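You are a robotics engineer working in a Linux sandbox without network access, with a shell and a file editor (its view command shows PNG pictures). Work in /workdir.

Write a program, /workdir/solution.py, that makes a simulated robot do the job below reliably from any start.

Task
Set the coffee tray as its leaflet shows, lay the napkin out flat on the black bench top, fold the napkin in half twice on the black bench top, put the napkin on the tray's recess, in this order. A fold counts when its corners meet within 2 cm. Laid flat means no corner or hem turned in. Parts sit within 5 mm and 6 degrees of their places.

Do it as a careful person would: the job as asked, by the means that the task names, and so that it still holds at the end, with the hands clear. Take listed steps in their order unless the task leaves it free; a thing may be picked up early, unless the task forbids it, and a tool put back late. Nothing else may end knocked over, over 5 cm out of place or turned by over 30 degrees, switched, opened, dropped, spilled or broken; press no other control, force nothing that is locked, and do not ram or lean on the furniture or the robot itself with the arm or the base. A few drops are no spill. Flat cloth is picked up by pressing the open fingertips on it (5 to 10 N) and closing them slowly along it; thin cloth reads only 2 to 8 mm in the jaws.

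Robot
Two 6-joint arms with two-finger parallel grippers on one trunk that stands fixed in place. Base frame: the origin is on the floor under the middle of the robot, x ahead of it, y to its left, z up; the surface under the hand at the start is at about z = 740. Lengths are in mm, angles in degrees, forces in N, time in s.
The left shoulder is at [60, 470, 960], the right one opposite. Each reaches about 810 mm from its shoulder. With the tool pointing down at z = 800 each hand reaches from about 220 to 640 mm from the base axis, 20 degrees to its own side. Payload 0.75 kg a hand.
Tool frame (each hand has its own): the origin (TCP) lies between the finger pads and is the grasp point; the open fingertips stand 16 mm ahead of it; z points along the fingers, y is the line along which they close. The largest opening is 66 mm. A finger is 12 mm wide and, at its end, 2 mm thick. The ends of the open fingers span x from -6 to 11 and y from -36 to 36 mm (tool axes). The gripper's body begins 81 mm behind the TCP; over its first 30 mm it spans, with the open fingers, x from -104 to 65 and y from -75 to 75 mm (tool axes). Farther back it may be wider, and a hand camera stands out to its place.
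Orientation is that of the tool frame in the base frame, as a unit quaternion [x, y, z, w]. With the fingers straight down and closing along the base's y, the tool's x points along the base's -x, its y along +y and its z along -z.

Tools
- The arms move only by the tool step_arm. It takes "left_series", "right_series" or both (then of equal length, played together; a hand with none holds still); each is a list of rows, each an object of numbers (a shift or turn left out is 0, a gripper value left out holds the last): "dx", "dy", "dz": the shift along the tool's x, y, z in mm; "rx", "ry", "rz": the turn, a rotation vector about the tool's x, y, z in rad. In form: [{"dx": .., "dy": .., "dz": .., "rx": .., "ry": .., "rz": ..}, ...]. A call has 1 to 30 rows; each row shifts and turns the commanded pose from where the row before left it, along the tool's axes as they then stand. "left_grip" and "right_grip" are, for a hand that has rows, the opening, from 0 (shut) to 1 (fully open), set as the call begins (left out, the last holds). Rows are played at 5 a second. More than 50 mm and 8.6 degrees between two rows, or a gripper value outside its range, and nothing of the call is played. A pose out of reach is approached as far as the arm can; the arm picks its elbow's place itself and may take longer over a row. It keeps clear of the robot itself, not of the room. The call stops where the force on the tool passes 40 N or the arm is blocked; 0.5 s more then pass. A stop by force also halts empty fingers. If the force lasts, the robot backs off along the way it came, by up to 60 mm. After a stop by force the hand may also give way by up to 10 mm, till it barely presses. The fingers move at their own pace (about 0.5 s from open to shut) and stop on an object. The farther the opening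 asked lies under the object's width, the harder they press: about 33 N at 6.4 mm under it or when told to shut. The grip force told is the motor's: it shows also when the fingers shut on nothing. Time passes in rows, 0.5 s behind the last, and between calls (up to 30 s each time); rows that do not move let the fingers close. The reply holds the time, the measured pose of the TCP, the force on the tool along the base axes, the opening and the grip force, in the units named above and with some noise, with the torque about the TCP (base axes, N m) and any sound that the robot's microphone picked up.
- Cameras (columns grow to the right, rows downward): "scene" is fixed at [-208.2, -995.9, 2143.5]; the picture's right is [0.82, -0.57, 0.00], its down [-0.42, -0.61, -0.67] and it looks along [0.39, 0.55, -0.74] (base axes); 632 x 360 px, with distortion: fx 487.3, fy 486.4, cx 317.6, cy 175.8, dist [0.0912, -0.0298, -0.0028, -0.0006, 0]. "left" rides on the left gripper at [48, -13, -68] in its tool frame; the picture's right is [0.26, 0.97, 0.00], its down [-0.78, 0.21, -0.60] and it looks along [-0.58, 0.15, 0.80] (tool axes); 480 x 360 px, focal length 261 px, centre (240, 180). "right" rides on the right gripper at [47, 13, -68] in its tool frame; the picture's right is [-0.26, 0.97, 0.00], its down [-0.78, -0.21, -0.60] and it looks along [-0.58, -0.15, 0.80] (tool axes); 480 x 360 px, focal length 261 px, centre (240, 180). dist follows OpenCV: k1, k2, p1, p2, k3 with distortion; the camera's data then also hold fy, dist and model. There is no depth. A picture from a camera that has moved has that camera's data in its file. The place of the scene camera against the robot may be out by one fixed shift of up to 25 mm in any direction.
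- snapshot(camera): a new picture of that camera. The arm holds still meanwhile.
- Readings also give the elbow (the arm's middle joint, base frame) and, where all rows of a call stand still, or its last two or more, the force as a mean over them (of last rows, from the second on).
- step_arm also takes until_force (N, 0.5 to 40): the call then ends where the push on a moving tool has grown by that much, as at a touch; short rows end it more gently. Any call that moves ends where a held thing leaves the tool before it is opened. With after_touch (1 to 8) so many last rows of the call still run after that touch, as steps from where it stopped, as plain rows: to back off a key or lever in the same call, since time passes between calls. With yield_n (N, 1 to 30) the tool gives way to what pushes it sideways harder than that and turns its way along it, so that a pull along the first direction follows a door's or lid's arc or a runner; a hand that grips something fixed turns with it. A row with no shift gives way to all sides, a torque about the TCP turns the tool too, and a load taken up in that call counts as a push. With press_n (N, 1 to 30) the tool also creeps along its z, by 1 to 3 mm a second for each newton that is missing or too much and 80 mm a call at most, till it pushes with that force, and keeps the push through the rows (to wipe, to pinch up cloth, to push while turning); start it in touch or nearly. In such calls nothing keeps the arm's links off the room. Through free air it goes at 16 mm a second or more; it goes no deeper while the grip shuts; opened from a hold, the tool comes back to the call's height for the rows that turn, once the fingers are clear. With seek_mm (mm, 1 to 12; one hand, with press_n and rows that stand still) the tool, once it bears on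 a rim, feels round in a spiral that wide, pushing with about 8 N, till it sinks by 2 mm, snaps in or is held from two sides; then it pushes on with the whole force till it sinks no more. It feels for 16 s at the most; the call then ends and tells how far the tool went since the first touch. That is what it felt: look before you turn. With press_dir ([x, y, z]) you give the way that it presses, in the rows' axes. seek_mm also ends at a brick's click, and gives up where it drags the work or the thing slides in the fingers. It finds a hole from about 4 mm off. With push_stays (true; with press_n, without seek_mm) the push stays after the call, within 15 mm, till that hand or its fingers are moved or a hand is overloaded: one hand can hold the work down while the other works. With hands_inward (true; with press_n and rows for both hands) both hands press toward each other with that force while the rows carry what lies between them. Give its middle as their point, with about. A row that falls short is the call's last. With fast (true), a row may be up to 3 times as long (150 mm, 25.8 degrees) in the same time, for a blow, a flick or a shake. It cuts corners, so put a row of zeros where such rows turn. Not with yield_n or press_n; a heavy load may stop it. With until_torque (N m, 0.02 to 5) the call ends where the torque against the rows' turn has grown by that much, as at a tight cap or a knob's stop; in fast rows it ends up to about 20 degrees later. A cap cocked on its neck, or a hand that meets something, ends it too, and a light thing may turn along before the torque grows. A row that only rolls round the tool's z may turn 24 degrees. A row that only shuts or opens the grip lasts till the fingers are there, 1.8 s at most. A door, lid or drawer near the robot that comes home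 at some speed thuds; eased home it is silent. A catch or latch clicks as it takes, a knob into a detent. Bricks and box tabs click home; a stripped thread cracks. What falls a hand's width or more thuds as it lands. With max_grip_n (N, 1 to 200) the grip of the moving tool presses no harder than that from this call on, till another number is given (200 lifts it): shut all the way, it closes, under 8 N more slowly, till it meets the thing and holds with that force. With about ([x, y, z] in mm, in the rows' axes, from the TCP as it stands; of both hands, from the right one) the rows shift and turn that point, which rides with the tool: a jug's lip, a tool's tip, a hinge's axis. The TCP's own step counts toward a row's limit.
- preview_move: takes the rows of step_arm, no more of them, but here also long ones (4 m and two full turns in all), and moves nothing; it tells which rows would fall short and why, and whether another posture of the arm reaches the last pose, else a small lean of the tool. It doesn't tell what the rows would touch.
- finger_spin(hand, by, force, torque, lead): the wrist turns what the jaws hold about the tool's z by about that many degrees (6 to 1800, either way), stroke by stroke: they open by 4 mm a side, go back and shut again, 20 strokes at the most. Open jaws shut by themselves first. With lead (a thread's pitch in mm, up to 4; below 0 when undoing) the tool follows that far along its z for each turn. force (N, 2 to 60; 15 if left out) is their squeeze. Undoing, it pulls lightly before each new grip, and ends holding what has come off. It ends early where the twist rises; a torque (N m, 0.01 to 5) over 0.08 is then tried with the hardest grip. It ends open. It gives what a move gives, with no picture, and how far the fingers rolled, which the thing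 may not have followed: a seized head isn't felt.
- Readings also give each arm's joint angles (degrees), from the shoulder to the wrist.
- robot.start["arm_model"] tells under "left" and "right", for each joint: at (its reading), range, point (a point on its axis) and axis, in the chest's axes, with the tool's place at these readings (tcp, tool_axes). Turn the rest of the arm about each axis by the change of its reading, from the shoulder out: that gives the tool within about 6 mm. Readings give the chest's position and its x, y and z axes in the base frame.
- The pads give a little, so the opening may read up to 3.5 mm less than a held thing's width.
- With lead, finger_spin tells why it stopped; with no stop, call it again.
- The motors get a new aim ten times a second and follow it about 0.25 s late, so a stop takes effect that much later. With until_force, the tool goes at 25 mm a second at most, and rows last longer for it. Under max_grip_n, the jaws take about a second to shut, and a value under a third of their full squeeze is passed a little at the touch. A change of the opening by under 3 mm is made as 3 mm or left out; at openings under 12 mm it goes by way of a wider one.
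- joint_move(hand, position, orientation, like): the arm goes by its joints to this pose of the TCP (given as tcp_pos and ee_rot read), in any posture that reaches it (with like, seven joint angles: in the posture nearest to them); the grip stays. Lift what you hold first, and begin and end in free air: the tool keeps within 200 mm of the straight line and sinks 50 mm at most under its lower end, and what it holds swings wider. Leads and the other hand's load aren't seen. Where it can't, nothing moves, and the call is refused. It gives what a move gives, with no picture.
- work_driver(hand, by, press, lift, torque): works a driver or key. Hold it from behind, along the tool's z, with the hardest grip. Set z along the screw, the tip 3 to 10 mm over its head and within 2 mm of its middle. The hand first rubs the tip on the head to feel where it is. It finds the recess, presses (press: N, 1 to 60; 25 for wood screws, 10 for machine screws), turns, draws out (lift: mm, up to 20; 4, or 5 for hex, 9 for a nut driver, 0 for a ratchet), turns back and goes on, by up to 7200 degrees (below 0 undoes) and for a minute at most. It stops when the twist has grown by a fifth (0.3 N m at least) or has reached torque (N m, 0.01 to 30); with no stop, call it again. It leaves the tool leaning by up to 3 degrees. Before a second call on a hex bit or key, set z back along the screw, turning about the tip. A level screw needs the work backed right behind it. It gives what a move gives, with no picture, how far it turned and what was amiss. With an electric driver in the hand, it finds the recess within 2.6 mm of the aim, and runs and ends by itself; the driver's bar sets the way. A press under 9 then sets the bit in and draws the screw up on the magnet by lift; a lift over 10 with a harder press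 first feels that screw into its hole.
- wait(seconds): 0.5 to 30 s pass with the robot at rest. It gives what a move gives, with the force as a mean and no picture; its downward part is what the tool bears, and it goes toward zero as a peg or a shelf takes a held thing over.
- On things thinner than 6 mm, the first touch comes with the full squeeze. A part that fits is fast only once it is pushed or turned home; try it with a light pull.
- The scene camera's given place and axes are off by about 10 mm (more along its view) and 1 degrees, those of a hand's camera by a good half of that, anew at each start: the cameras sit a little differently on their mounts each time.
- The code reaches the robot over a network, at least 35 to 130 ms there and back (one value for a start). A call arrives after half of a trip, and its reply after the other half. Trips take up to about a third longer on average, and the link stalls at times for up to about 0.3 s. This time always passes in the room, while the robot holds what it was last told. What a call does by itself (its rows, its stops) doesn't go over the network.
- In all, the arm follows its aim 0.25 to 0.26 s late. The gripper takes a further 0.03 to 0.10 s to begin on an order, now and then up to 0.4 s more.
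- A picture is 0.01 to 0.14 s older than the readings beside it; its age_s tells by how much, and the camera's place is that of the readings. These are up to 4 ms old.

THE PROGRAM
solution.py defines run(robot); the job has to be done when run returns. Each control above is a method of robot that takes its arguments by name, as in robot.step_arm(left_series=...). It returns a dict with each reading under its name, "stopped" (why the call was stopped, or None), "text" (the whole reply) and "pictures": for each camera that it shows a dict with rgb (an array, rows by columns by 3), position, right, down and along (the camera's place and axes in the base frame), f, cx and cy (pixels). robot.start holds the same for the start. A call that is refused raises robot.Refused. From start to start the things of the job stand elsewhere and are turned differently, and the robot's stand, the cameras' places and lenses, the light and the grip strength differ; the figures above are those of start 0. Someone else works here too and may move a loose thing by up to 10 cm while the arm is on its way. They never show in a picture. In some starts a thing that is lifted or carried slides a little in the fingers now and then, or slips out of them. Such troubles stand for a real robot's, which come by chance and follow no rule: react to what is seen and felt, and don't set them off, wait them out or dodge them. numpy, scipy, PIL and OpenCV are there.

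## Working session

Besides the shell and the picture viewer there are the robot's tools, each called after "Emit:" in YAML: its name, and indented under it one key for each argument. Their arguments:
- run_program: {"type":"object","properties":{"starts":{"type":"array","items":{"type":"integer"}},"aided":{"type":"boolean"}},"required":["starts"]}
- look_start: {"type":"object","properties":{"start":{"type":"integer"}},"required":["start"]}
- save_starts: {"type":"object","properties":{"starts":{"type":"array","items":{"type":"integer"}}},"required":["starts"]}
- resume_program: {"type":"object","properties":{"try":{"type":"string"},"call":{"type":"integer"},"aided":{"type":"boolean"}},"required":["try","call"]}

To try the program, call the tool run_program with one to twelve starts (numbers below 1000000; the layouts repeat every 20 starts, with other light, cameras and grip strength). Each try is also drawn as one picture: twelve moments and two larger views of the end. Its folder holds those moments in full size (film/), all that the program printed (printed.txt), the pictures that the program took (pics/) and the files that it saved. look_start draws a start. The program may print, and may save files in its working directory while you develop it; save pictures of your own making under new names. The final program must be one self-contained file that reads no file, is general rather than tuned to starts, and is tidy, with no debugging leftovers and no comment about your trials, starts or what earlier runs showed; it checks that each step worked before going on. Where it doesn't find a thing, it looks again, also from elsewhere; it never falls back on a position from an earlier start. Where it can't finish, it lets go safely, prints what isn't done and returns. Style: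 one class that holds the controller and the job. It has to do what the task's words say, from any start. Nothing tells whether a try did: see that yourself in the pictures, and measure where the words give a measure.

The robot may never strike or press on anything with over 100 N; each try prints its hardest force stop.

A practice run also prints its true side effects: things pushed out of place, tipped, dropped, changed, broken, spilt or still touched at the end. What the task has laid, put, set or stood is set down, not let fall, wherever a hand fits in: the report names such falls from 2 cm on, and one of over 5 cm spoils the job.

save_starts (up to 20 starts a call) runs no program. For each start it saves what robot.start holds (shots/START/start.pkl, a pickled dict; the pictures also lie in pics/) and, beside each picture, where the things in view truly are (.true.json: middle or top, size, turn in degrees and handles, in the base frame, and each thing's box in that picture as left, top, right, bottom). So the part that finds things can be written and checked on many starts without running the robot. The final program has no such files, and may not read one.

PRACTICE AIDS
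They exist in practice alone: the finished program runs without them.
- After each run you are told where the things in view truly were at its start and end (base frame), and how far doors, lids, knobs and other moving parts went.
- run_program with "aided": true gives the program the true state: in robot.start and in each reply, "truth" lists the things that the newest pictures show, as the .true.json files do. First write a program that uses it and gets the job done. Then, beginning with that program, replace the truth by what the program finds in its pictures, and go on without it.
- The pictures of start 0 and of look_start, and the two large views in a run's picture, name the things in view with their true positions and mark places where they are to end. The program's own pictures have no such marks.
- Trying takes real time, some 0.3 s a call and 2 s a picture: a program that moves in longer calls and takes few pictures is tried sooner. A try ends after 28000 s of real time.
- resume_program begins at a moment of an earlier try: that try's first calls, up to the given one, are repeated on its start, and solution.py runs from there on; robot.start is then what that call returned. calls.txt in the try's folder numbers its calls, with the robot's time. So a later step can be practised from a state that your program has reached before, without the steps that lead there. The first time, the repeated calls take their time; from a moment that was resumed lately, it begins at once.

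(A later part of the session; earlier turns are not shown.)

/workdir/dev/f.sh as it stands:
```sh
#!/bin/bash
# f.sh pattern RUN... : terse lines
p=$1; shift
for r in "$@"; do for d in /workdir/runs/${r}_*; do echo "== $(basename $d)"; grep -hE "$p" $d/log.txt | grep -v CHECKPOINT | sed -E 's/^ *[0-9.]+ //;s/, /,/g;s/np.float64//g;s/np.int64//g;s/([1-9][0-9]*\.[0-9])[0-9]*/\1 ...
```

Emit:
run_program:
  starts: [0,1,2,3,4,5,6,7,9,10,11,12]
  aided: true

```text
start 0: the program ran to its end; ended at 506 s after 272 calls; force stops 0; side effects: none; picture: runs/094_start0/film.png
truly, at the start (base frame, mm): small water glass middle [610.0, -238.0, 776.0], turned -57.0 degrees; brass candle dish middle [503.0, -238.0, 746.0], turned -80.0 degrees; mini pumpkin middle [724.0, -266.0, 763.0], turned -94.0 degrees; red sugar pot middle [415.0, -242.0, 759.0], turned -90.0 degrees; little cream jug middle [333.0, -235.0, 766.0], turned -163.0 degrees; little saucer middle [381.0, -321.0, 748.0], turned -96.0 degrees; green coffee cup middle [298.0, -318.0, 765.0], turned -84.0 degrees; wooden sugar lid middle [482.0, -319.0, 753.0], turned -84.0 degrees; night light candle middle [590.0, -313.0, 751.0], turned -112.0 degrees; napkin middle [500.0, 206.0, 757.0], its own corners [[496.0, 313.0, 742.0], [491.0, 222.0, 740.0], [450.0, 119.0, 741.0], [461.0, 116.0, 743.0]], 21% lying open; black bench top top [545.0, 33.0, 740.0], turned 90.0 degrees; tray's recess top [391.0, -72.0, 748.0], turned -90.0 degrees; oak coffee tray middle [460.0, -72.0, 749.0], turned -90.0 degrees; raffia spool middle [395.0, -435.0, 754.0], turned -90.0 degrees; pin frog middle [315.0, -435.0, 750.0], turned -90.0 degrees; stem tape middle [475.0, -435.0, 749.0], turned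 -90.0 degrees
truly, at the end (base frame, mm): small water glass middle [610.0, -238.0, 776.0], turned -57.0 degrees; brass candle dish middle [503.0, -238.0, 746.0], turned -80.0 degrees; mini pumpkin middle [724.0, -266.0, 763.0], turned -94.0 degrees; red sugar pot middle [415.0, -242.0, 759.0], turned -90.0 degrees; little cream jug middle [333.0, -235.0, 766.0], turned -163.0 degrees; little saucer middle [381.0, -321.0, 748.0], turned -96.0 degrees; green coffee cup middle [298.0, -318.0, 765.0], turned -84.0 degrees; wooden sugar lid middle [482.0, -319.0, 753.0], turned -84.0 degrees; night light candle middle [590.0, -313.0, 751.0], turned -112.0 degrees; napkin middle [502.0, 227.0, 742.0], its own corners [[338.0, 103.0, 741.0], [611.0, 91.0, 741.0], [657.0, 348.0, 741.0], [377.0, 394.0, 744.0]], 97% lying open; black bench top top [545.0, 33.0, 740.0], turned 90.0 degrees; tray's recess top [391.0, -72.0, 748.0], turned -90.0 degrees; pin frog middle [315.0, -435.0, 750.0], turned -90.0 degrees; raffia spool middle [395.0, -435.0, 754.0], turned -90.0 degrees; brown box right front ear middle [317.0, -592.0, 741.0], turned to -0.0 degrees (shut 90.0, open 0.0); brown box inner wall middle [430.0, -532.0, 741.0], turned to -0.0 degrees (shut 90.0, open 0.0)
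truly, parts that move: brown box right front ear turns from 90 (shut) to 0 (open) degrees: -0 at the start, -0 to -0 on the way, -0 at the end; brown box inner wall turns from 90 (shut) to 0 (open) degrees: -0 at the start, -0 to -0 on the way, -0 at the end

start 1: the program ran to its end; ended at 403 s after 205 calls; force stops 0; side effects: none; picture: runs/094_start1/film.png
truly, at the start (base frame, mm): small water glass middle [688.0, -274.0, 776.0], turned 17.0 degrees; brass candle dish middle [511.0, -239.0, 746.0], turned -103.0 degrees; mini pumpkin middle [604.0, -284.0, 763.0], turned -176.0 degrees; red sugar pot middle [408.0, -233.0, 759.0], turned -177.0 degrees; little cream jug middle [331.0, -224.0, 766.0], turned -93.0 degrees; little saucer middle [389.0, -319.0, 748.0], turned 1.0 degrees; green coffee cup middle [307.0, -320.0, 765.0], turned -90.0 degrees; wooden sugar lid middle [465.0, -320.0, 753.0], turned -90.0 degrees; night light candle middle [530.0, -308.0, 751.0], turned -99.0 degrees; napkin middle [443.0, 202.0, 761.0], its own corners [[493.0, 308.0, 741.0], [439.0, 227.0, 741.0], [359.0, 118.0, 741.0], [485.0, 200.0, 760.0]], 23% lying open; black bench top top [545.0, 33.0, 740.0], turned 90.0 degrees; tray's recess top [391.0, -72.0, 748.0], turned -90.0 degrees; oak coffee tray middle [460.0, -72.0, 749.0], turned -90.0 degrees; raffia spool middle [395.0, -435.0, 754.0], turned -90.0 degrees; pin frog middle [315.0, -435.0, 750.0], turned -90.0 degrees; stem tape middle [475.0, -435.0, 749.0], turned -90.0 degrees
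truly, at the end (base frame, mm): small water glass middle [688.0, -274.0, 776.0], turned 17.0 degrees; brass candle dish middle [511.0, -239.0, 746.0], turned -103.0 degrees; mini pumpkin middle [604.0, -284.0, 763.0], turned -176.0 degrees; red sugar pot middle [408.0, -233.0, 759.0], turned -177.0 degrees; little cream jug middle [331.0, -224.0, 766.0], turned -93.0 degrees; little saucer middle [389.0, -319.0, 748.0], turned 1.0 degrees; green coffee cup middle [307.0, -320.0, 765.0], turned -90.0 degrees; wooden sugar lid middle [465.0, -320.0, 753.0], turned -90.0 degrees; night light candle middle [530.0, -308.0, 751.0], turned -99.0 degrees; napkin middle [357.0, 254.0, 747.0], its own corners [[280.0, 359.0, 763.0], [310.0, 116.0, 770.0], [266.0, 327.0, 741.0], [526.0, 305.0, 753.0]], 42% lying open; black bench top top [545.0, 33.0, 740.0], turned 90.0 degrees; tray's recess top [391.0, -72.0, 748.0], turned -90.0 degrees; pin frog middle [315.0, -435.0, 750.0], turned -90.0 degrees; raffia spool middle [395.0, -435.0, 754.0], turned -90.0 degrees; brown box right front ear middle [317.0, -592.0, 741.0], turned to -0.0 degrees (shut 90.0, open 0.0); brown box inner wall middle [430.0, -532.0, 741.0], turned to -0.0 degrees (shut 90.0, open 0.0)
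truly, parts that move: brown box right front ear turns from 90 (shut) to 0 (open) degrees: -0 at the start, -0 to -0 on the way, -0 at the end; brown box inner wall turns from 90 (shut) to 0 (open) degrees: -0 at the start, -0 to -0 on the way, -0 at the end; brown box right side turns from 90 (shut) to 0 (open) degrees: -0 at the start, -0 to -0 on the way, -0 at the end

start 2: the program ran to its end; ended at 444 s after 224 calls; force stops 0; side effects: none; picture: runs/094_start2/film.png
truly, at the start (base frame, mm): small water glass middle [723.0, -265.0, 776.0], turned 140.0 degrees; brass candle dish middle [681.0, -425.0, 746.0], turned 75.0 degrees; mini pumpkin middle [696.0, -350.0, 763.0], turned 99.0 degrees; red sugar pot middle [354.0, -461.0, 759.0], turned -77.0 degrees; little cream jug middle [536.0, -343.0, 766.0], turned 96.0 degrees; little saucer middle [430.0, -359.0, 748.0], turned 71.0 degrees; green coffee cup middle [300.0, -361.0, 765.0], turned -79.0 degrees; wooden sugar lid middle [494.0, -455.0, 753.0], turned -147.0 degrees; night light candle middle [602.0, -407.0, 751.0], turned 108.0 degrees; napkin middle [416.0, 140.0, 760.0], its own corners [[466.0, 237.0, 741.0], [413.0, 145.0, 741.0], [336.0, 71.0, 741.0], [308.0, 143.0, 741.0]], 22% lying open; black bench top top [545.0, -67.0, 740.0], turned 90.0 degrees; tray's recess top [391.0, -172.0, 748.0], turned -90.0 degrees; oak coffee tray middle [460.0, -172.0, 749.0], turned -90.0 degrees; pin frog middle [315.0, -535.0, 750.0], turned -90.0 degrees; raffia spool middle [395.0, -535.0, 754.0], turned -90.0 degrees; stem tape middle [475.0, -535.0, 749.0], turned -90.0 degrees
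truly, at the end (base frame, mm): small water glass middle [723.0, -265.0, 776.0], turned 140.0 degrees; brass candle dish middle [681.0, -425.0, 746.0], turned 75.0 degrees; mini pumpkin middle [696.0, -350.0, 763.0], turned 99.0 degrees; red sugar pot middle [354.0, -461.0, 759.0], turned -77.0 degrees; little cream jug middle [536.0, -343.0, 766.0], turned 96.0 degrees; little saucer middle [430.0, -359.0, 748.0], turned 71.0 degrees; green coffee cup middle [300.0, -361.0, 765.0], turned -79.0 degrees; wooden sugar lid middle [494.0, -455.0, 753.0], turned -147.0 degrees; night light candle middle [602.0, -407.0, 751.0], turned 108.0 degrees; napkin middle [415.0, 141.0, 744.0], its own corners [[281.0, 283.0, 746.0], [560.0, 264.0, 765.0], [518.0, 137.0, 741.0], [298.0, 7.0, 745.0]], 75% lying open; black bench top top [545.0, -67.0, 740.0], turned 90.0 degrees; tray's recess top [391.0, -172.0, 748.0], turned -90.0 degrees; pin frog middle [315.0, -535.0, 750.0], turned -90.0 degrees; raffia spool middle [395.0, -535.0, 754.0], turned -90.0 degrees; stem tape middle [475.0, -535.0, 749.0], turned -90.0 degrees; brown box inner wall middle [430.0, -632.0, 741.0], turned to -0.0 degrees (shut 90.0, open 0.0)
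truly, parts that move: brown box inner wall turns from 90 (shut) to 0 (open) degrees: -0 at the start, -0 to -0 on the way, -0 at the end

start 3: the program ran to its end; ended at 537 s after 273 calls; force stops 0; side effects: none; picture: runs/094_start3/film.png
truly, at the start (base frame, mm): small water glass middle [720.0, -286.0, 776.0], turned -63.0 degrees; brass candle dish middle [595.0, -343.0, 746.0], turned 164.0 degrees; mini pumpkin middle [755.0, -382.0, 763.0], turned -146.0 degrees; red sugar pot middle [467.0, -345.0, 759.0], turned -162.0 degrees; little cream jug middle [367.0, -344.0, 766.0], turned -61.0 degrees; little saucer middle [387.0, -420.0, 748.0], turned -90.0 degrees; green coffee cup middle [287.0, -413.0, 765.0], turned -95.0 degrees; wooden sugar lid middle [465.0, -420.0, 753.0], turned -90.0 degrees; night light candle middle [578.0, -421.0, 751.0], turned 58.0 degrees; napkin middle [404.0, 101.0, 757.0], its own corners [[471.0, 205.0, 748.0], [407.0, 130.0, 741.0], [288.0, 36.0, 741.0], [438.0, 72.0, 760.0]], 24% lying open; black bench top top [545.0, -67.0, 740.0], turned 90.0 degrees; tray's recess top [391.0, -172.0, 748.0], turned -90.0 degrees; raffia spool middle [395.0, -535.0, 754.0], turned -90.0 degrees; pin frog middle [315.0, -535.0, 750.0], turned -90.0 degrees; stem tape middle [475.0, -535.0, 749.0], turned -90.0 degrees; oak coffee tray middle [460.0, -172.0, 749.0], turned -90.0 degrees
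truly, at the end (base frame, mm): small water glass middle [720.0, -286.0, 776.0], turned -63.0 degrees; brass candle dish middle [595.0, -343.0, 746.0], turned 164.0 degrees; mini pumpkin middle [755.0, -382.0, 763.0], turned -146.0 degrees; red sugar pot middle [467.0, -345.0, 759.0], turned -162.0 degrees; little cream jug middle [367.0, -344.0, 766.0], turned -61.0 degrees; little saucer middle [387.0, -420.0, 748.0], turned -90.0 degrees; green coffee cup middle [287.0, -413.0, 765.0], turned -95.0 degrees; wooden sugar lid middle [465.0, -420.0, 753.0], turned -90.0 degrees; night light candle middle [578.0, -421.0, 751.0], turned 58.0 degrees; napkin middle [395.0, 123.0, 742.0], its own corners [[524.0, -34.0, 741.0], [550.0, 261.0, 741.0], [259.0, 278.0, 741.0], [298.0, -2.0, 741.0]], 92% lying open; black bench top top [545.0, -67.0, 740.0], turned 90.0 degrees; tray's recess top [391.0, -172.0, 748.0], turned -90.0 degrees; pin frog middle [315.0, -535.0, 750.0], turned -90.0 degrees; raffia spool middle [395.0, -535.0, 754.0], turned -90.0 degrees; stem tape middle [475.0, -535.0, 749.0], turned -90.0 degrees; brown box inner wall middle [430.0, -632.0, 741.0], turned to -0.0 degrees (shut 90.0, open 0.0)
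truly, parts that move: brown box inner wall turns from 90 (shut) to 0 (open) degrees: -0 at the start, -0 to -0 on the way, -0 at the end

start 4: the program ran to its end; ended at 434 s after 218 calls; force stops 0; side effects: none; picture: runs/094_start4/film.png
truly, at the start (base frame, mm): small water glass middle [683.0, -231.0, 776.0], turned 0.0 degrees; brass candle dish middle [420.0, -241.0, 746.0], turned -72.0 degrees; mini pumpkin middle [682.0, -311.0, 763.0], turned -70.0 degrees; red sugar pot middle [596.0, -243.0, 759.0], turned 176.0 degrees; little cream jug middle [295.0, -237.0, 766.0], turned -77.0 degrees; little saucer middle [389.0, -357.0, 748.0], turned -179.0 degrees; green coffee cup middle [300.0, -314.0, 765.0], turned -94.0 degrees; wooden sugar lid middle [507.0, -251.0, 753.0], turned -83.0 degrees; night light candle middle [527.0, -328.0, 751.0], turned -95.0 degrees; napkin middle [486.0, 178.0, 761.0], its own corners [[517.0, 292.0, 745.0], [486.0, 199.0, 741.0], [412.0, 49.0, 741.0], [525.0, 215.0, 771.0]], 26% lying open; black bench top top [545.0, 33.0, 740.0], turned 90.0 degrees; tray's recess top [391.0, -72.0, 748.0], turned -90.0 degrees; oak coffee tray middle [460.0, -72.0, 749.0], turned -90.0 degrees; raffia spool middle [395.0, -435.0, 754.0], turned -90.0 degrees; pin frog middle [315.0, -435.0, 750.0], turned -90.0 degrees; stem tape middle [475.0, -435.0, 749.0], turned -90.0 degrees
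truly, at the end (base frame, mm): small water glass middle [683.0, -231.0, 776.0], turned 0.0 degrees; brass candle dish middle [420.0, -241.0, 746.0], turned -72.0 degrees; mini pumpkin middle [682.0, -311.0, 763.0], turned -70.0 degrees; red sugar pot middle [596.0, -243.0, 759.0], turned 176.0 degrees; little cream jug middle [295.0, -237.0, 766.0], turned -77.0 degrees; little saucer middle [389.0, -357.0, 748.0], turned -179.0 degrees; green coffee cup middle [300.0, -314.0, 765.0], turned -94.0 degrees; wooden sugar lid middle [507.0, -251.0, 753.0], turned -83.0 degrees; night light candle middle [527.0, -328.0, 751.0], turned -95.0 degrees; napkin middle [336.0, 234.0, 747.0], its own corners [[370.0, 79.0, 741.0], [430.0, 141.0, 741.0], [369.0, 356.0, 741.0], [368.0, 346.0, 741.0]], 42% lying open; black bench top top [545.0, 33.0, 740.0], turned 90.0 degrees; tray's recess top [391.0, -72.0, 748.0], turned -90.0 degrees; pin frog middle [315.0, -435.0, 750.0], turned -90.0 degrees; raffia spool middle [395.0, -435.0, 754.0], turned -90.0 degrees; brown box right front ear middle [317.0, -592.0, 741.0], turned to -0.0 degrees (shut 90.0, open 0.0); brown box inner wall middle [430.0, -532.0, 741.0], turned to -0.0 degrees (shut 90.0, open 0.0)
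truly, parts that move: brown box right front ear turns from 90 (shut) to 0 (open) degrees: -0 at the start, -0 to -0 on the way, -0 at the end; brown box inner wall turns from 90 (shut) to 0 (open) degrees: -0 at the start, -0 to -0 on the way, -0 at the end; brown box front wall turns from 90 (shut) to 0 (open) degrees: -0 at the start, -0 to -0 on the way, -0 at the end

start 5: the program ran to its end; ended at 347 s after 199 calls; force stops 0; side effects: none; picture: runs/094_start5/film.png
truly, at the start (base frame, mm): small water glass middle [592.0, -371.0, 776.0], turned -83.0 degrees; brass candle dish middle [503.0, -337.0, 746.0], turned -104.0 degrees; mini pumpkin middle [707.0, -294.0, 763.0], turned 153.0 degrees; red sugar pot middle [420.0, -341.0, 759.0], turned -178.0 degrees; little cream jug middle [336.0, -332.0, 766.0], turned -57.0 degrees; little saucer middle [422.0, -421.0, 748.0], turned -30.0 degrees; green coffee cup middle [322.0, -438.0, 765.0], turned -36.0 degrees; wooden sugar lid middle [747.0, -380.0, 753.0], turned -152.0 degrees; night light candle middle [532.0, -440.0, 751.0], turned 93.0 degrees; napkin middle [428.0, 58.0, 759.0], its own corners [[449.0, 180.0, 742.0], [434.0, 80.0, 741.0], [342.0, -50.0, 741.0], [469.0, 58.0, 751.0]], 22% lying open; black bench top top [545.0, -67.0, 740.0], turned 90.0 degrees; tray's recess top [391.0, -172.0, 748.0], turned -90.0 degrees; oak coffee tray middle [460.0, -172.0, 749.0], turned -90.0 degrees; raffia spool middle [395.0, -535.0, 754.0], turned -90.0 degrees; pin frog middle [315.0, -535.0, 750.0], turned -90.0 degrees; stem tape middle [475.0, -535.0, 749.0], turned -90.0 degrees
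truly, at the end (base frame, mm): small water glass middle [592.0, -371.0, 776.0], turned -83.0 degrees; brass candle dish middle [503.0, -337.0, 746.0], turned -104.0 degrees; mini pumpkin middle [707.0, -294.0, 763.0], turned 153.0 degrees; red sugar pot middle [420.0, -341.0, 759.0], turned -178.0 degrees; little cream jug middle [336.0, -332.0, 766.0], turned -57.0 degrees; little saucer middle [422.0, -421.0, 748.0], turned -30.0 degrees; green coffee cup middle [322.0, -438.0, 765.0], turned -36.0 degrees; wooden sugar lid middle [747.0, -380.0, 753.0], turned -152.0 degrees; night light candle middle [532.0, -440.0, 751.0], turned 93.0 degrees; napkin middle [488.0, 113.0, 741.0], its own corners [[624.0, 274.0, 741.0], [349.0, 230.0, 741.0], [347.0, -41.0, 741.0], [639.0, -15.0, 741.0]], 96% lying open; black bench top top [545.0, -67.0, 740.0], turned 90.0 degrees; tray's recess top [391.0, -172.0, 748.0], turned -90.0 degrees; pin frog middle [315.0, -535.0, 750.0], turned -90.0 degrees; raffia spool middle [395.0, -535.0, 754.0], turned -90.0 degrees; stem tape middle [475.0, -535.0, 749.0], turned -90.0 degrees; brown box inner wall middle [430.0, -632.0, 741.0], turned to -0.0 degrees (shut 90.0, open 0.0)
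truly, parts that move: brown box inner wall turns from 90 (shut) to 0 (open) degrees: -0 at the start, -0 to -0 on the way, -0 at the end

start 6: the program ran to its end; ended at 424 s after 195 calls; force stops 0; side effects: none; picture: runs/094_start6/film.png
truly, at the start (base frame, mm): small water glass middle [548.0, -233.0, 776.0], turned -114.0 degrees; brass candle dish middle [656.0, -239.0, 746.0], turned 157.0 degrees; mini pumpkin middle [730.0, -250.0, 763.0], turned -97.0 degrees; red sugar pot middle [460.0, -245.0, 759.0], turned 172.0 degrees; little cream jug middle [291.0, -229.0, 766.0], turned -66.0 degrees; little saucer middle [441.0, -350.0, 748.0], turned 59.0 degrees; green coffee cup middle [289.0, -347.0, 765.0], turned -51.0 degrees; wooden sugar lid middle [369.0, -231.0, 753.0], turned 95.0 degrees; night light candle middle [563.0, -305.0, 751.0], turned -78.0 degrees; napkin middle [435.0, 245.0, 759.0], its own corners [[498.0, 324.0, 748.0], [430.0, 254.0, 741.0], [379.0, 155.0, 741.0], [449.0, 191.0, 750.0]], 19% lying open; black bench top top [545.0, 33.0, 740.0], turned 90.0 degrees; tray's recess top [391.0, -72.0, 748.0], turned -90.0 degrees; oak coffee tray middle [460.0, -72.0, 749.0], turned -90.0 degrees; raffia spool middle [395.0, -435.0, 754.0], turned -90.0 degrees; pin frog middle [315.0, -435.0, 750.0], turned -90.0 degrees; stem tape middle [475.0, -435.0, 749.0], turned -90.0 degrees
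truly, at the end (base frame, mm): small water glass middle [548.0, -233.0, 776.0], turned -114.0 degrees; brass candle dish middle [656.0, -239.0, 746.0], turned 157.0 degrees; mini pumpkin middle [730.0, -250.0, 763.0], turned -97.0 degrees; red sugar pot middle [460.0, -245.0, 759.0], turned 172.0 degrees; little cream jug middle [291.0, -229.0, 766.0], turned -66.0 degrees; little saucer middle [441.0, -350.0, 748.0], turned 59.0 degrees; green coffee cup middle [289.0, -347.0, 765.0], turned -51.0 degrees; wooden sugar lid middle [369.0, -231.0, 753.0], turned 95.0 degrees; night light candle middle [563.0, -305.0, 751.0], turned -78.0 degrees; napkin middle [517.0, 310.0, 755.0], its own corners [[447.0, 230.0, 758.0], [523.0, 271.0, 752.0], [424.0, 261.0, 760.0], [533.0, 370.0, 740.0]], 19% lying open; black bench top top [545.0, 33.0, 740.0], turned 90.0 degrees; tray's recess top [391.0, -72.0, 748.0], turned -90.0 degrees; pin frog middle [315.0, -435.0, 750.0], turned -90.0 degrees; raffia spool middle [395.0, -435.0, 754.0], turned -90.0 degrees; brown box right front ear middle [317.0, -592.0, 741.0], turned to -0.0 degrees (shut 90.0, open 0.0); brown box inner wall middle [430.0, -532.0, 741.0], turned to -0.0 degrees (shut 90.0, open 0.0)
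truly, parts that move: brown box inner wall turns from 90 (shut) to 0 (open) degrees: -0 at the start, -0 to -0 on the way, -0 at the end; brown box front wall turns from 90 (shut) to 0 (open) degrees: -0 at the start, -0 to -0 on the way, -0 at the end; brown box right front ear turns from 90 (shut) to 0 (open) degrees: -0 at the start, -0 to -0 on the way, -0 at the end

start 7: the program ran to its end; ended at 375 s after 202 calls; force stops 0; side effects: none; picture: runs/094_start7/film.png
truly, at the start (base frame, mm): small water glass middle [581.0, -346.0, 776.0], turned -99.0 degrees; brass candle dish middle [508.0, -340.0, 746.0], turned -91.0 degrees; mini pumpkin middle [552.0, -435.0, 763.0], turned -37.0 degrees; red sugar pot middle [428.0, -341.0, 759.0], turned -105.0 degrees; little cream jug middle [346.0, -338.0, 766.0], turned 2.0 degrees; little saucer middle [395.0, -426.0, 748.0], turned -90.0 degrees; green coffee cup middle [302.0, -416.0, 765.0], turned -82.0 degrees; wooden sugar lid middle [465.0, -420.0, 753.0], turned -90.0 degrees; night light candle middle [730.0, -271.0, 751.0], turned -150.0 degrees; napkin middle [502.0, 84.0, 755.0], its own corners [[531.0, 180.0, 741.0], [486.0, 103.0, 740.0], [418.0, 3.0, 741.0], [510.0, 64.0, 776.0]], 23% lying open; black bench top top [545.0, -67.0, 740.0], turned 90.0 degrees; tray's recess top [391.0, -172.0, 748.0], turned -90.0 degrees; stem tape middle [475.0, -535.0, 749.0], turned -90.0 degrees; raffia spool middle [395.0, -535.0, 754.0], turned -90.0 degrees; votive middle [555.0, -530.0, 753.0], turned -90.0 degrees; oak coffee tray middle [460.0, -172.0, 749.0], turned -90.0 degrees
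truly, at the end (base frame, mm): small water glass middle [581.0, -346.0, 776.0], turned -99.0 degrees; brass candle dish middle [508.0, -340.0, 746.0], turned -91.0 degrees; mini pumpkin middle [552.0, -435.0, 763.0], turned -37.0 degrees; red sugar pot middle [428.0, -341.0, 759.0], turned -105.0 degrees; little cream jug middle [346.0, -338.0, 766.0], turned 2.0 degrees; little saucer middle [395.0, -426.0, 748.0], turned -90.0 degrees; green coffee cup middle [302.0, -416.0, 765.0], turned -82.0 degrees; wooden sugar lid middle [465.0, -420.0, 753.0], turned -90.0 degrees; night light candle middle [730.0, -271.0, 751.0], turned -150.0 degrees; napkin middle [428.0, 98.0, 743.0], its own corners [[570.0, -1.0, 741.0], [575.0, 231.0, 747.0], [280.0, 245.0, 743.0], [297.0, -46.0, 742.0]], 88% lying open; black bench top top [545.0, -67.0, 740.0], turned 90.0 degrees; tray's recess top [391.0, -172.0, 748.0], turned -90.0 degrees; pin frog middle [315.0, -535.0, 750.0], turned -90.0 degrees; raffia spool middle [395.0, -535.0, 754.0], turned -90.0 degrees; stem tape middle [475.0, -535.0, 749.0], turned -90.0 degrees; brown box inner wall middle [430.0, -632.0, 741.0], turned to -0.0 degrees (shut 90.0, open 0.0)
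truly, parts that move: brown box inner wall turns from 90 (shut) to 0 (open) degrees: -0 at the start, -0 to -0 on the way, -0 at the end

start 9: the program ran to its end; ended at 461 s after 229 calls; force stops 0; side effects: none; picture: runs/094_start9/film.png
truly, at the start (base frame, mm): small water glass middle [655.0, -232.0, 776.0], turned 85.0 degrees; brass candle dish middle [545.0, -262.0, 746.0], turned -76.0 degrees; mini pumpkin middle [637.0, -310.0, 763.0], turned 86.0 degrees; red sugar pot middle [436.0, -243.0, 759.0], turned -80.0 degrees; little cream jug middle [318.0, -225.0, 766.0], turned 0.0 degrees; little saucer middle [377.0, -318.0, 748.0], turned -89.0 degrees; green coffee cup middle [287.0, -314.0, 765.0], turned 41.0 degrees; wooden sugar lid middle [466.0, -325.0, 753.0], turned -92.0 degrees; night light candle middle [563.0, -327.0, 751.0], turned 88.0 degrees; napkin middle [432.0, 214.0, 758.0], its own corners [[474.0, 328.0, 741.0], [439.0, 239.0, 741.0], [337.0, 124.0, 741.0], [447.0, 203.0, 775.0]], 22% lying open; black bench top top [545.0, 33.0, 740.0], turned 90.0 degrees; tray's recess top [391.0, -72.0, 748.0], turned -90.0 degrees; oak coffee tray middle [460.0, -72.0, 749.0], turned -90.0 degrees; raffia spool middle [395.0, -435.0, 754.0], turned -90.0 degrees; pin frog middle [315.0, -435.0, 750.0], turned -90.0 degrees; stem tape middle [475.0, -435.0, 749.0], turned -90.0 degrees
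truly, at the end (base frame, mm): small water glass middle [655.0, -232.0, 776.0], turned 85.0 degrees; mini pumpkin middle [637.0, -310.0, 763.0], turned 86.0 degrees; red sugar pot middle [436.0, -243.0, 759.0], turned -80.0 degrees; little cream jug middle [318.0, -225.0, 766.0], turned 0.0 degrees; little saucer middle [377.0, -318.0, 748.0], turned -89.0 degrees; green coffee cup middle [287.0, -314.0, 765.0], turned 41.0 degrees; napkin middle [380.0, 246.0, 749.0], its own corners [[354.0, 316.0, 740.0], [276.0, 92.0, 741.0], [283.0, 318.0, 757.0], [470.0, 334.0, 745.0]], 39% lying open; black bench top top [545.0, 33.0, 740.0], turned 90.0 degrees; tray's recess top [391.0, -71.0, 748.0], turned -90.0 degrees; pin frog middle [315.0, -435.0, 750.0], turned -90.0 degrees; raffia spool middle [395.0, -435.0, 754.0], turned -90.0 degrees; brown box right front ear middle [317.0, -592.0, 741.0], turned to -0.0 degrees (shut 90.0, open 0.0); brown box inner wall middle [430.0, -532.0, 741.0], turned to -0.0 degrees (shut 90.0, open 0.0); stem tape middle [475.0, -435.0, 749.0], turned -90.0 degrees; brown box wall top middle [430.0, -561.0, 741.0], turned to -0.0 degrees (shut 90.0, open 0.0); brown box front wall middle [430.0, -591.0, 741.0], turned to -0.0 degrees (shut 90.0, open 0.0)
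truly, parts that move: brown box inner wall turns from 90 (shut) to 0 (open) degrees: -0 at the start, -0 to -0 on the way, -0 at the end; brown box right front ear turns from 90 (shut) to 0 (open) degrees: -0 at the start, -0 to -0 on the way, -0 at the end; brown box wall top turns from 90 (shut) to 0 (open) degrees: -0 at the start, -0 to -0 on the way, -0 at the end; brown box front wall turns from 90 (shut) to 0 (open) degrees: -0 at the start, -0 to -0 on the way, -0 at the end

start 10: the program ran to its end; ended at 330 s after 196 calls; force stops 0; side effects: none; picture: runs/094_start10/film.png
truly, at the start (base frame, mm): small water glass middle [726.0, -261.0, 776.0], turned -103.0 degrees; brass candle dish middle [540.0, -346.0, 746.0], turned -90.0 degrees; mini pumpkin middle [742.0, -385.0, 763.0], turned 83.0 degrees; red sugar pot middle [421.0, -348.0, 759.0], turned -93.0 degrees; little cream jug middle [354.0, -337.0, 766.0], turned -94.0 degrees; little saucer middle [385.0, -422.0, 748.0], turned -94.0 degrees; green coffee cup middle [301.0, -411.0, 765.0], turned -91.0 degrees; wooden sugar lid middle [522.0, -416.0, 753.0], turned -91.0 degrees; night light candle middle [668.0, -339.0, 751.0], turned -65.0 degrees; napkin middle [469.0, 91.0, 759.0], its own corners [[500.0, 200.0, 741.0], [495.0, 104.0, 741.0], [382.0, -4.0, 741.0], [414.0, 21.0, 744.0]], 22% lying open; black bench top top [545.0, -67.0, 740.0], turned 90.0 degrees; tray's recess top [391.0, -172.0, 748.0], turned -90.0 degrees; oak coffee tray middle [460.0, -172.0, 749.0], turned -90.0 degrees; raffia spool middle [395.0, -535.0, 754.0], turned -90.0 degrees; pin frog middle [315.0, -535.0, 750.0], turned -90.0 degrees; stem tape middle [475.0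, -535.0, 749.0], turned -90.0 degrees
truly, at the end (base frame, mm): small water glass middle [726.0, -261.0, 776.0], turned -103.0 degrees; brass candle dish middle [540.0, -346.0, 746.0], turned -90.0 degrees; mini pumpkin middle [742.0, -385.0, 763.0], turned 83.0 degrees; red sugar pot middle [421.0, -348.0, 759.0], turned -93.0 degrees; little cream jug middle [354.0, -337.0, 766.0], turned -94.0 degrees; little saucer middle [385.0, -422.0, 748.0], turned -94.0 degrees; green coffee cup middle [301.0, -411.0, 765.0], turned -91.0 degrees; wooden sugar lid middle [522.0, -416.0, 753.0], turned -91.0 degrees; night light candle middle [668.0, -339.0, 751.0], turned -65.0 degrees; napkin middle [448.0, 78.0, 742.0], its own corners [[333.0, -31.0, 741.0], [274.0, 194.0, 743.0], [565.0, 251.0, 743.0], [610.0, -39.0, 757.0]], 94% lying open; black bench top top [545.0, -67.0, 740.0], turned 90.0 degrees; tray's recess top [391.0, -172.0, 748.0], turned -90.0 degrees; pin frog middle [315.0, -535.0, 750.0], turned -90.0 degrees; raffia spool middle [395.0, -535.0, 754.0], turned -90.0 degrees; stem tape middle [475.0, -535.0, 749.0], turned -90.0 degrees; brown box inner wall middle [430.0, -632.0, 741.0], turned to -0.0 degrees (shut 90.0, open 0.0)
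truly, parts that move: brown box inner wall turns from 90 (shut) to 0 (open) degrees: -0 at the start, -0 to -0 on the way, -0 at the end

start 11: the program ran to its end; ended at 419 s after 210 calls; force stops 0; side effects: none; picture: runs/094_start11/film.png
truly, at the start (base frame, mm): small water glass middle [676.0, -197.0, 776.0], turned -16.0 degrees; brass candle dish middle [748.0, -299.0, 746.0], turned 82.0 degrees; mini pumpkin middle [646.0, -283.0, 763.0], turned 15.0 degrees; red sugar pot middle [425.0, -241.0, 759.0], turned -103.0 degrees; little cream jug middle [337.0, -238.0, 766.0], turned -3.0 degrees; little saucer middle [387.0, -320.0, 748.0], turned -90.0 degrees; green coffee cup middle [307.0, -320.0, 765.0], turned -90.0 degrees; wooden sugar lid middle [466.0, -327.0, 753.0], turned -95.0 degrees; night light candle middle [532.0, -295.0, 751.0], turned 102.0 degrees; napkin middle [461.0, 221.0, 756.0], its own corners [[462.0, 345.0, 745.0], [453.0, 248.0, 741.0], [408.0, 118.0, 741.0], [457.0, 208.0, 758.0]], 23% lying open; black bench top top [545.0, 33.0, 740.0], turned 90.0 degrees; tray's recess top [391.0, -72.0, 748.0], turned -90.0 degrees; oak coffee tray middle [460.0, -72.0, 749.0], turned -90.0 degrees; raffia spool middle [395.0, -435.0, 754.0], turned -90.0 degrees; stem tape middle [475.0, -435.0, 749.0], turned -90.0 degrees; pin frog middle [315.0, -435.0, 750.0], turned -90.0 degrees
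truly, at the end (base frame, mm): small water glass middle [676.0, -197.0, 776.0], turned -16.0 degrees; brass candle dish middle [748.0, -299.0, 746.0], turned 82.0 degrees; mini pumpkin middle [646.0, -283.0, 763.0], turned 15.0 degrees; red sugar pot middle [425.0, -241.0, 759.0], turned -103.0 degrees; little cream jug middle [337.0, -238.0, 766.0], turned -3.0 degrees; little saucer middle [387.0, -320.0, 748.0], turned -90.0 degrees; green coffee cup middle [307.0, -320.0, 765.0], turned -90.0 degrees; wooden sugar lid middle [466.0, -327.0, 753.0], turned -95.0 degrees; night light candle middle [532.0, -295.0, 751.0], turned 102.0 degrees; napkin middle [371.0, 161.0, 749.0], its own corners [[465.0, 215.0, 741.0], [413.0, 243.0, 741.0], [462.0, 180.0, 742.0], [431.0, 227.0, 745.0]], 26% lying open; black bench top top [545.0, 33.0, 740.0], turned 90.0 degrees; tray's recess top [391.0, -72.0, 748.0], turned -90.0 degrees; pin frog middle [315.0, -435.0, 750.0], turned -90.0 degrees; raffia spool middle [395.0, -435.0, 754.0], turned -90.0 degrees; brown box right front ear middle [317.0, -592.0, 741.0], turned to -0.0 degrees (shut 90.0, open 0.0); brown box inner wall middle [430.0, -532.0, 741.0], turned to -0.0 degrees (shut 90.0, open 0.0)
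truly, parts that move: brown box right front ear turns from 90 (shut) to 0 (open) degrees: -0 at the start, -0 to -0 on the way, -0 at the end; brown box inner wall turns from 90 (shut) to 0 (open) degrees: -0 at the start, -0 to -0 on the way, -0 at the end

start 12: the program ran to its end; ended at 467 s after 257 calls; force stops 0; side effects: none; picture: runs/094_start12/film.png
truly, at the start (base frame, mm): small water glass middle [565.0, -245.0, 776.0], turned -92.0 degrees; brass candle dish middle [499.0, -237.0, 746.0], turned 3.0 degrees; mini pumpkin middle [736.0, -313.0, 763.0], turned -95.0 degrees; red sugar pot middle [415.0, -242.0, 759.0], turned -90.0 degrees; little saucer middle [410.0, -313.0, 748.0], turned -178.0 degrees; green coffee cup middle [307.0, -320.0, 765.0], turned -90.0 degrees; wooden sugar lid middle [631.0, -323.0, 753.0], turned -55.0 degrees; night light candle middle [636.0, -227.0, 751.0], turned -1.0 degrees; napkin middle [457.0, 214.0, 756.0], its own corners [[531.0, 308.0, 741.0], [468.0, 239.0, 741.0], [313.0, 178.0, 752.0], [492.0, 195.0, 751.0]], 27% lying open; black bench top top [545.0, 33.0, 740.0], turned 90.0 degrees; tray's recess top [391.0, -72.0, 748.0], turned -90.0 degrees; raffia spool middle [395.0, -435.0, 754.0], turned -90.0 degrees; oak coffee tray middle [460.0, -72.0, 749.0], turned -90.0 degrees; pin frog middle [315.0, -435.0, 750.0], turned -90.0 degrees; stem tape middle [475.0, -435.0, 749.0], turned -90.0 degrees; votive middle [555.0, -430.0, 753.0], turned -90.0 degrees
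truly, at the end (base frame, mm): small water glass middle [565.0, -245.0, 776.0], turned -92.0 degrees; brass candle dish middle [499.0, -237.0, 746.0], turned 3.0 degrees; mini pumpkin middle [736.0, -313.0, 763.0], turned -95.0 degrees; red sugar pot middle [415.0, -242.0, 759.0], turned -90.0 degrees; little cream jug middle [308.0, -231.0, 766.0], turned -127.0 degrees; little saucer middle [410.0, -313.0, 748.0], turned -178.0 degrees; green coffee cup middle [307.0, -320.0, 765.0], turned -90.0 degrees; wooden sugar lid middle [631.0, -323.0, 753.0], turned -55.0 degrees; night light candle middle [636.0, -227.0, 751.0], turned -1.0 degrees; napkin middle [506.0, 201.0, 742.0], its own corners [[640.0, 96.0, 741.0], [658.0, 320.0, 741.0], [375.0, 357.0, 747.0], [370.0, 71.0, 764.0]], 88% lying open; black bench top top [545.0, 33.0, 740.0], turned 90.0 degrees; tray's recess top [391.0, -72.0, 748.0], turned -90.0 degrees; pin frog middle [315.0, -435.0, 750.0], turned -90.0 degrees; raffia spool middle [395.0, -435.0, 754.0], turned -90.0 degrees; brown box right front ear middle [317.0, -592.0, 741.0], turned to -0.0 degrees (shut 90.0, open 0.0); brown box inner wall middle [430.0, -532.0, 741.0], turned to -0.0 degrees (shut 90.0, open 0.0)
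truly, parts that move: brown box right front ear turns from 90 (shut) to 0 (open) degrees: -0 at the start, -0 to -0 on the way, -0 at the end; brown box inner wall turns from 90 (shut) to 0 (open) degrees: -0 at the start, -0 to -0 on the way, -0 at the end; brown box wall top turns from 90 (shut) to 0 (open) degrees: -0 at the start, -0 to -0 on the way, -0 at the end; brown box front wall turns from 90 (shut) to 0 (open) degrees: -0 at the start, -0 to -0 on the way, -0 at the end
```

```bash
cd /workdir; W=135 dev/f.sh 'LAY|MIDLINE|present|TRUTH (held|hang|down|folded)|SHAPE|RESULT|faults|tips|firm \(.left.*right' 094 | grep -v "^#[0-9]* LAY sideways"
```

```text
== 094_start0
#137 LAY toward 216 1.7 1.7
#156 faults 0.77 [2.7 1.7 0.4 0.8] [259. 255. 277. 251.] [33.  0.  0. 13.] [382. 355.]
#168 faults 0.96 [0.5 2.1 0.7 0.8] [263. 291. 283. 282.] [0. 0. 0. 1.] [402. 389.]
#182 faults 0.97 [0.4 2.1 0.5 0.2] [292. 263. 289. 290.] [0. 1. 0. 2.] [403. 398.]
#194 faults 0.97 [0.6 2.  0.7 0.2] [266. 294. 286. 287.] [1. 0. 1. 1.] [402. 399.]
#206 faults 0.97 [0.5 2.1 0.3 0.2] [261. 297. 290. 288.] [2. 0. 2. 1.] [409. 394.]
#219 faults 0.97 [0.6 1.7 0.2 0.2] [298. 262. 287. 291.] [0. 6. 2. 2.] [412. 393.]
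#232 faults 0.92 [0.8 0.5 0.3 0.2] [288. 262. 290. 282.] [5. 1. 2. 0.] [403. 391.]
#244 faults 0.94 [0.6 1.3 1.2 0.2] [295. 255. 274. 288.] [0. 1. 0. 1.] [396. 389.]
#257 faults 0.94 [0.6 1.7 0.7 0.2] [295. 266. 274. 288.] [0. 6. 4. 2.] [405. 389.]
#271 faults 0.98 [0.6 1.9 0.4 0.2] [290. 278. 278. 292.] [0. 0. 4. 1.] [405. 399.]
#271 RESULT budget
== 094_start1
#58 LAY toward 261 1.8 1.4
#75 faults 0.92 [0.5 0.3 0.4 1. ] [286. 288. 278. 281.] [0. 0. 5. 7.] [397. 404.]
#87 faults 0.96 [0.4 0.3 0.4 0.6] [287. 285. 287. 287.] [0. 0. 0. 4.] [400. 409.]
#88 MIDLINE [[160,85],[162,315]]
#101 firm ('left',2.1) ('right',2.1)
#101 TRUTH held [[273,52,1],[30,69,14],[48,361,2],[277,346,1]] 0.81 763
#102 TRUTH hang [[234,22,51],[216,42,26],[255,328,57],[263,306,48]] 0.14 919
#102 tips [250.  51. 162.] [255. 279. 165.] 2.1 2.1
#103 TRUTH down [[155,18,8],[155,43,1],[152,327,1],[156,312,1]] 0.44 775
#103 tips [40. 53. 11.] [ 42. 282.   9.] 2.1 2.1
#112 TRUTH folded [[156,16,3],[155,41,1],[153,324,1],[157,308,1]] 0.47 767
#112 SHAPE [141. 312.] [ 7. 15. 15. 18.] fill 0.90 turn 0 true [16,25,267,283,292,308]
#121 TRUTH hang [[178,308,57],[65,216,1],[183,401,-1],[173,338,71]] 0.17 945
#128 TRUTH folded [[187,181,1],[56,187,1],[227,278,3],[178,173,2]] 0.34 784
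#128 SHAPE [190. 254.] [85.  6.  4. 96.] fill 0.60 turn -13 true [12,105,116,123,131,194]
#187 LAY toward 263 1.8 1
#204 RESULT budget
== 094_start10
#55 LAY toward 205 1.7 1.5
#75 faults 0.90 [1.1 0.3 0.2 0.8] [277. 292. 283. 245.] [0. 0. 1. 0.] [379. 396.]
#87 faults 0.92 [0.7 0.3 0.2 0.5] [288. 288. 290. 249.] [1. 0. 0. 0.] [387. 402.]
#99 faults 0.92 [1.  0.8 0.3 0.8] [297. 291. 288. 246.] [0. 1. 0. 0.] [381. 412.]
#115 faults 0.96 [0.6 0.3 0.2 0.8] [293. 298. 293. 259.] [0. 2. 0. 0.] [395. 413.]
#128 faults 0.97 [0.9 0.3 0.2 0.1] [292. 296. 298. 264.] [0. 2. 1. 0.] [394. 419.]
#140 faults 0.95 [0.5 0.2 0.2 0.1] [292. 295. 295. 263.] [0. 0. 0. 1.] [394. 415.]
#155 faults 0.97 [0.3 0.3 0.3 0.1] [294. 297. 296. 265.] [0. 1. 1. 0.] [398. 417.]
#168 faults 0.97 [0.4 0.3 0.3 0.2] [293. 296. 298. 266.] [0. 2. 1. 0.] [396. 419.]
#180 faults 0.95 [0.3 0.2 0.3 0.2] [294. 294. 294. 264.] [0. 0. 1. 0.] [396. 415.]
#195 faults 0.94 [1.  0.3 0.2 0.2] [296. 298. 295. 252.] [0. 1. 2. 0.] [386. 420.]
#195 RESULT budget
== 094_start11
#58 LAY toward 250 2 1.7
#75 faults 0.80 [0.7 0.5 0.9 0.9] [283. 275. 217. 271.] [ 0.  0. 19.  0.] [390. 346.]
#123 LAY toward 236 2.4 1.7
#140 faults 0.89 [0.7 0.6 0.4 0.2] [273. 282. 278. 277.] [1. 1. 0. 6.] [383. 401.]
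#152 faults 0.88 [2.5 0.7 0.3 0.3] [236. 264. 284. 283.] [0. 0. 0. 0.] [365. 387.]
#164 faults 0.96 [0.4 0.4 0.3 0.3] [292. 286. 289. 278.] [0. 1. 0. 3.] [407. 403.]
#165 MIDLINE [[162,63],[177,295]]
#178 firm ('left',3.7) ('right',2.4)
#178 TRUTH held [[43,330,9],[42,43,1],[267,25,2],[294,313,3]] 0.8 760
#179 TRUTH hang [[234,296,19],[261,21,51],[273,26,46],[253,307,45]] 0.11 916
#179 tips [254.  51. 166.] [255. 284. 165.] 2 2.4
#180 TRUTH down [[165,299,1],[132,12,14],[152,18,12],[155,308,19]] 0.45 764
#180 tips [38. 51.  9.] [ 44. 283.   9.] 2 2.4
#189 TRUTH folded [[165,299,1],[133,13,14],[153,19,13],[154,307,19]] 0.47 766
#189 SHAPE [146. 308.] [ 9.  7. 13.  3.] fill 0.90 turn -3 true [21,23,281,288,288,295]
#198 TRUTH hang [[202,312,76],[167,328,42],[198,280,105],[179,346,70]] 0.13 956
#205 TRUTH folded [[206,171,1],[154,199,1],[203,136,2],[172,183,5]] 0.26 773
#205 SHAPE [164. 173.] [30. 19. 18. 22.] fill 0.82 turn -13 true [24,35,36,56,59,80]
#209 RESULT budget
== 094_start12
#58 LAY toward 229 1.7 1.2
#77 faults 0.78 [3.5 2.4 0.3 0.7] [249. 265. 279. 263.] [40.  0.  0. 14.] [392. 353.]
#137 LAY toward 219 1.9 1.5
#155 faults 0.83 [1.2 0.4 0.3 0.3] [270. 260. 279. 268.] [14.  0.  4.  0.] [387. 374.]
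#170 faults 0.82 [1.1 0.3 0.3 0.2] [286. 244. 281. 256.] [10.  3.  1.  0.] [376. 380.]
#181 faults 0.88 [0.7 0.6 0.3 0.3] [271. 262. 288. 283.] [20.  0.  0.  0.] [397. 383.]
#185 faults 0.88 [0.7 0.6 0.3 0.2] [272. 262. 289. 282.] [20.  0.  0.  0.] [398. 383.]
#200 faults 0.83 [0.7 0.3 0.7 0.3] [267. 265. 277. 284.] [20. 11.  3.  0.] [393. 378.]
#211 faults 0.88 [0.5 0.6 0.6 0.4] [285. 258. 278. 288.] [22.  0.  1.  0.] [401. 383.]
#223 faults 0.88 [0.4 0.4 0.6 0.1] [273. 260. 283. 292.] [26.  0.  2.  0.] [394. 389.]
#233 faults 0.87 [0.3 0.6 0.7 0.1] [280. 248. 281. 285.] [12.  3.  0.  0.] [388. 385.]
#245 faults 0.86 [0.2 0.6 0.4 0.1] [279. 251. 278. 283.] [17.  3.  3.  0.] [382. 390.]
#256 faults 0.88 [0.2 0.6 0.5 0.2] [267. 262. 277. 285.] [16.  0.  1.  0.] [383. 387.]
#256 RESULT budget
== 094_start2
#76 LAY toward 303 3.1 1.5
#146 LAY toward 278 1.7 1.4
#161 faults 0.75 [1.3 0.5 0.7 0.9] [185. 293. 250. 274.] [0. 0. 0. 2.] [338. 372.]
#206 LAY toward 231 2 1.5
#223 faults 0.75 [1.1 1.  2.4 0.2] [273. 216. 303. 263.] [ 0. 16. 16.  0.] [399. 345.]
#223 RESULT budget
== 094_start3
#58 LAY toward 213 2.5 1.6
#78 faults 0.85 [0.7 2.5 0.2 0.2] [248. 242. 278. 281.] [0. 0. 3. 6.] [391. 347.]
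#89 faults 0.90 [0.6 2.5 0.3 0.3] [275. 235. 293. 282.] [0. 0. 5. 2.] [407. 358.]
#93 faults 0.90 [0.6 2.5 0.3 0.3] [275. 233. 293. 282.] [0. 0. 3. 2.] [406. 358.]
#97 faults 0.90 [0.6 2.5 0.2 0.3] [275. 236. 294. 282.] [0. 0. 5. 2.] [408. 358.]
#150 LAY toward 223 2.1 1.6
#212 LAY toward 243 2.2 1.6
#228 faults 0.86 [0.3 0.4 0.1 1. ] [251. 295. 271. 277.] [0. 0. 6. 9.] [377. 397.]
#242 faults 0.89 [0.7 0.5 0.2 0.8] [253. 293. 279. 290.] [0. 0. 4. 8.] [383. 405.]
#253 faults 0.88 [2.5 0.6 0.5 0.8] [253. 277. 269. 289.] [0. 0. 1. 1.] [376. 393.]
#268 faults 0.92 [0.5 0.5 0.5 0.6] [250. 295. 286. 290.] [1. 0. 3. 0.] [386. 406.]
#272 faults 0.92 [0.5 0.5 0.6 0.6] [250. 294. 286. 289.] [1. 0. 3. 0.] [385. 406.]
#272 RESULT budget
== 094_start4
#201 LAY toward 235 2.1 1.8
#217 RESULT budget
== 094_start5
#58 LAY toward 201 2.1 1.5
#75 faults 0.82 [0.8 0.5 0.3 1.2] [264. 287. 261. 241.] [8. 0. 5. 3.] [380. 363.]
#88 faults 0.90 [0.6 0.5 0.4 1.5] [281. 284. 271. 246.] [0. 0. 4. 1.] [383. 381.]
#103 faults 0.96 [0.9 0.6 0.3 1.4] [288. 288. 272. 282.] [0. 0. 3. 0.] [411. 388.]
#118 faults 0.96 [1.1 0.5 0.4 1.1] [285. 284. 277. 285.] [0. 0. 2. 0.] [410. 390.]
#130 faults 0.95 [2.5 0.5 0.3 1.2] [288. 283. 272. 290.] [0. 0. 5. 0.] [413. 387.]
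#142 faults 0.96 [0.3 0.6 0.4 1.4] [288. 289. 279. 284.] [0. 0. 4. 1.] [417. 387.]
#155 faults 0.97 [0.2 0.5 0.4 1.5] [289. 286. 279. 289.] [0. 0. 6. 0.] [417. 391.]
#170 faults 0.97 [0.2 0.5 0.4 1.4] [291. 289. 277. 286.] [0. 0. 4. 0.] [416. 391.]
#183 faults 0.97 [0.3 0.6 0.4 1.4] [289. 285. 279. 290.] [0. 0. 6. 0.] [417. 392.]
#198 faults 0.97 [0.3 0.6 0.4 1.3] [293. 288. 279. 287.] [0. 0. 7. 1.] [417. 394.]
#198 RESULT budget
== 094_start6
#140 LAY toward 209 2.9 1.4
#194 RESULT budget
== 094_start7
#60 LAY toward 225 1.7 1.7
#128 LAY toward 197 2.2 1.9
#145 faults 0.77 [0.3 0.9 0.4 0.2] [293. 249. 277. 258.] [33.  5.  0. 17.] [372. 390.]
#157 faults 0.85 [2.5 0.5 0.4 0.2] [255. 248. 290. 281.] [23.  5.  0.  0.] [377. 382.]
#169 faults 0.88 [0.3 0.4 0.4 0.2] [275. 261. 293. 285.] [21.  3.  0.  0.] [403. 384.]
#184 faults 0.85 [0.6 1.1 0.4 0.2] [283. 261. 289. 268.] [23.  4.  0.  2.] [387. 391.]
#197 faults 0.88 [0.3 0.8 0.3 0.4] [274. 260. 297. 290.] [25.  6.  0.  1.] [393. 399.]
#201 faults 0.88 [0.3 0.7 0.4 0.4] [274. 259. 297. 291.] [25.  5.  0.  1.] [393. 398.]
#201 RESULT budget
== 094_start9
#58 LAY toward 233 1.8 1.5
#74 faults 0.88 [0.4 0.4 0.4 0.8] [254. 287. 284. 279.] [0. 0. 1. 7.] [385. 395.]
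#86 faults 0.96 [2.5 0.5 0.3 0.4] [263. 287. 290. 293.] [1. 0. 0. 0.] [395. 405.]
#98 faults 0.98 [0.4 0.3 0.5 0.3] [292. 292. 292. 287.] [0. 0. 1. 4.] [412. 410.]
#99 MIDLINE [[163,55],[174,287]]
#112 firm ('left',2.7) ('right',2.2)
#112 TRUTH held [[53,328,5],[38,34,1],[267,16,1],[280,311,2]] 0.78 759
#113 TRUTH hang [[247,320,54],[252,31,43],[261,28,40],[252,311,50]] 0.12 921
#113 tips [248.  54. 163.] [254. 284. 166.] 2.5 2.2
#114 TRUTH down [[140,314,1],[143,25,1],[147,16,2],[151,309,4]] 0.44 765
#114 tips [37. 52. 11.] [ 43. 284.  10.] 2.5 2.2
#123 TRUTH folded [[140,314,1],[143,25,1],[147,16,2],[152,308,3]] 0.46 767
#123 SHAPE [140. 301.] [ 4.  8.  7. 11.] fill 0.93 turn -1 true [10,14,283,289,292,298]
#131 TRUTH hang [[160,329,53],[158,316,57],[169,313,57],[161,333,75]] 0.08 946
#138 TRUTH folded [[172,170,5],[164,168,1],[180,166,1],[172,155,7]] 0.24 781
#138 SHAPE [146. 161.] [23.  4. 14.  6.] fill 0.88 turn -2 true [9,10,15,15,16,16]
#155 TRUTH folded [[164,-9,22],[158,-9,21],[170,-23,11],[136,6,21]] 0.2 795
#159 TRUTH folded [[164,-9,22],[158,-9,21],[170,-23,11],[136,6,21]] 0.2 795
#159 SHAPE [135. 149.] [51.  8. 18. 10.] fill 0.72 turn 34 true [6,19,21,27,32,46]
#209 LAY toward 208 2.5 1.5
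#228 RESULT budget
```

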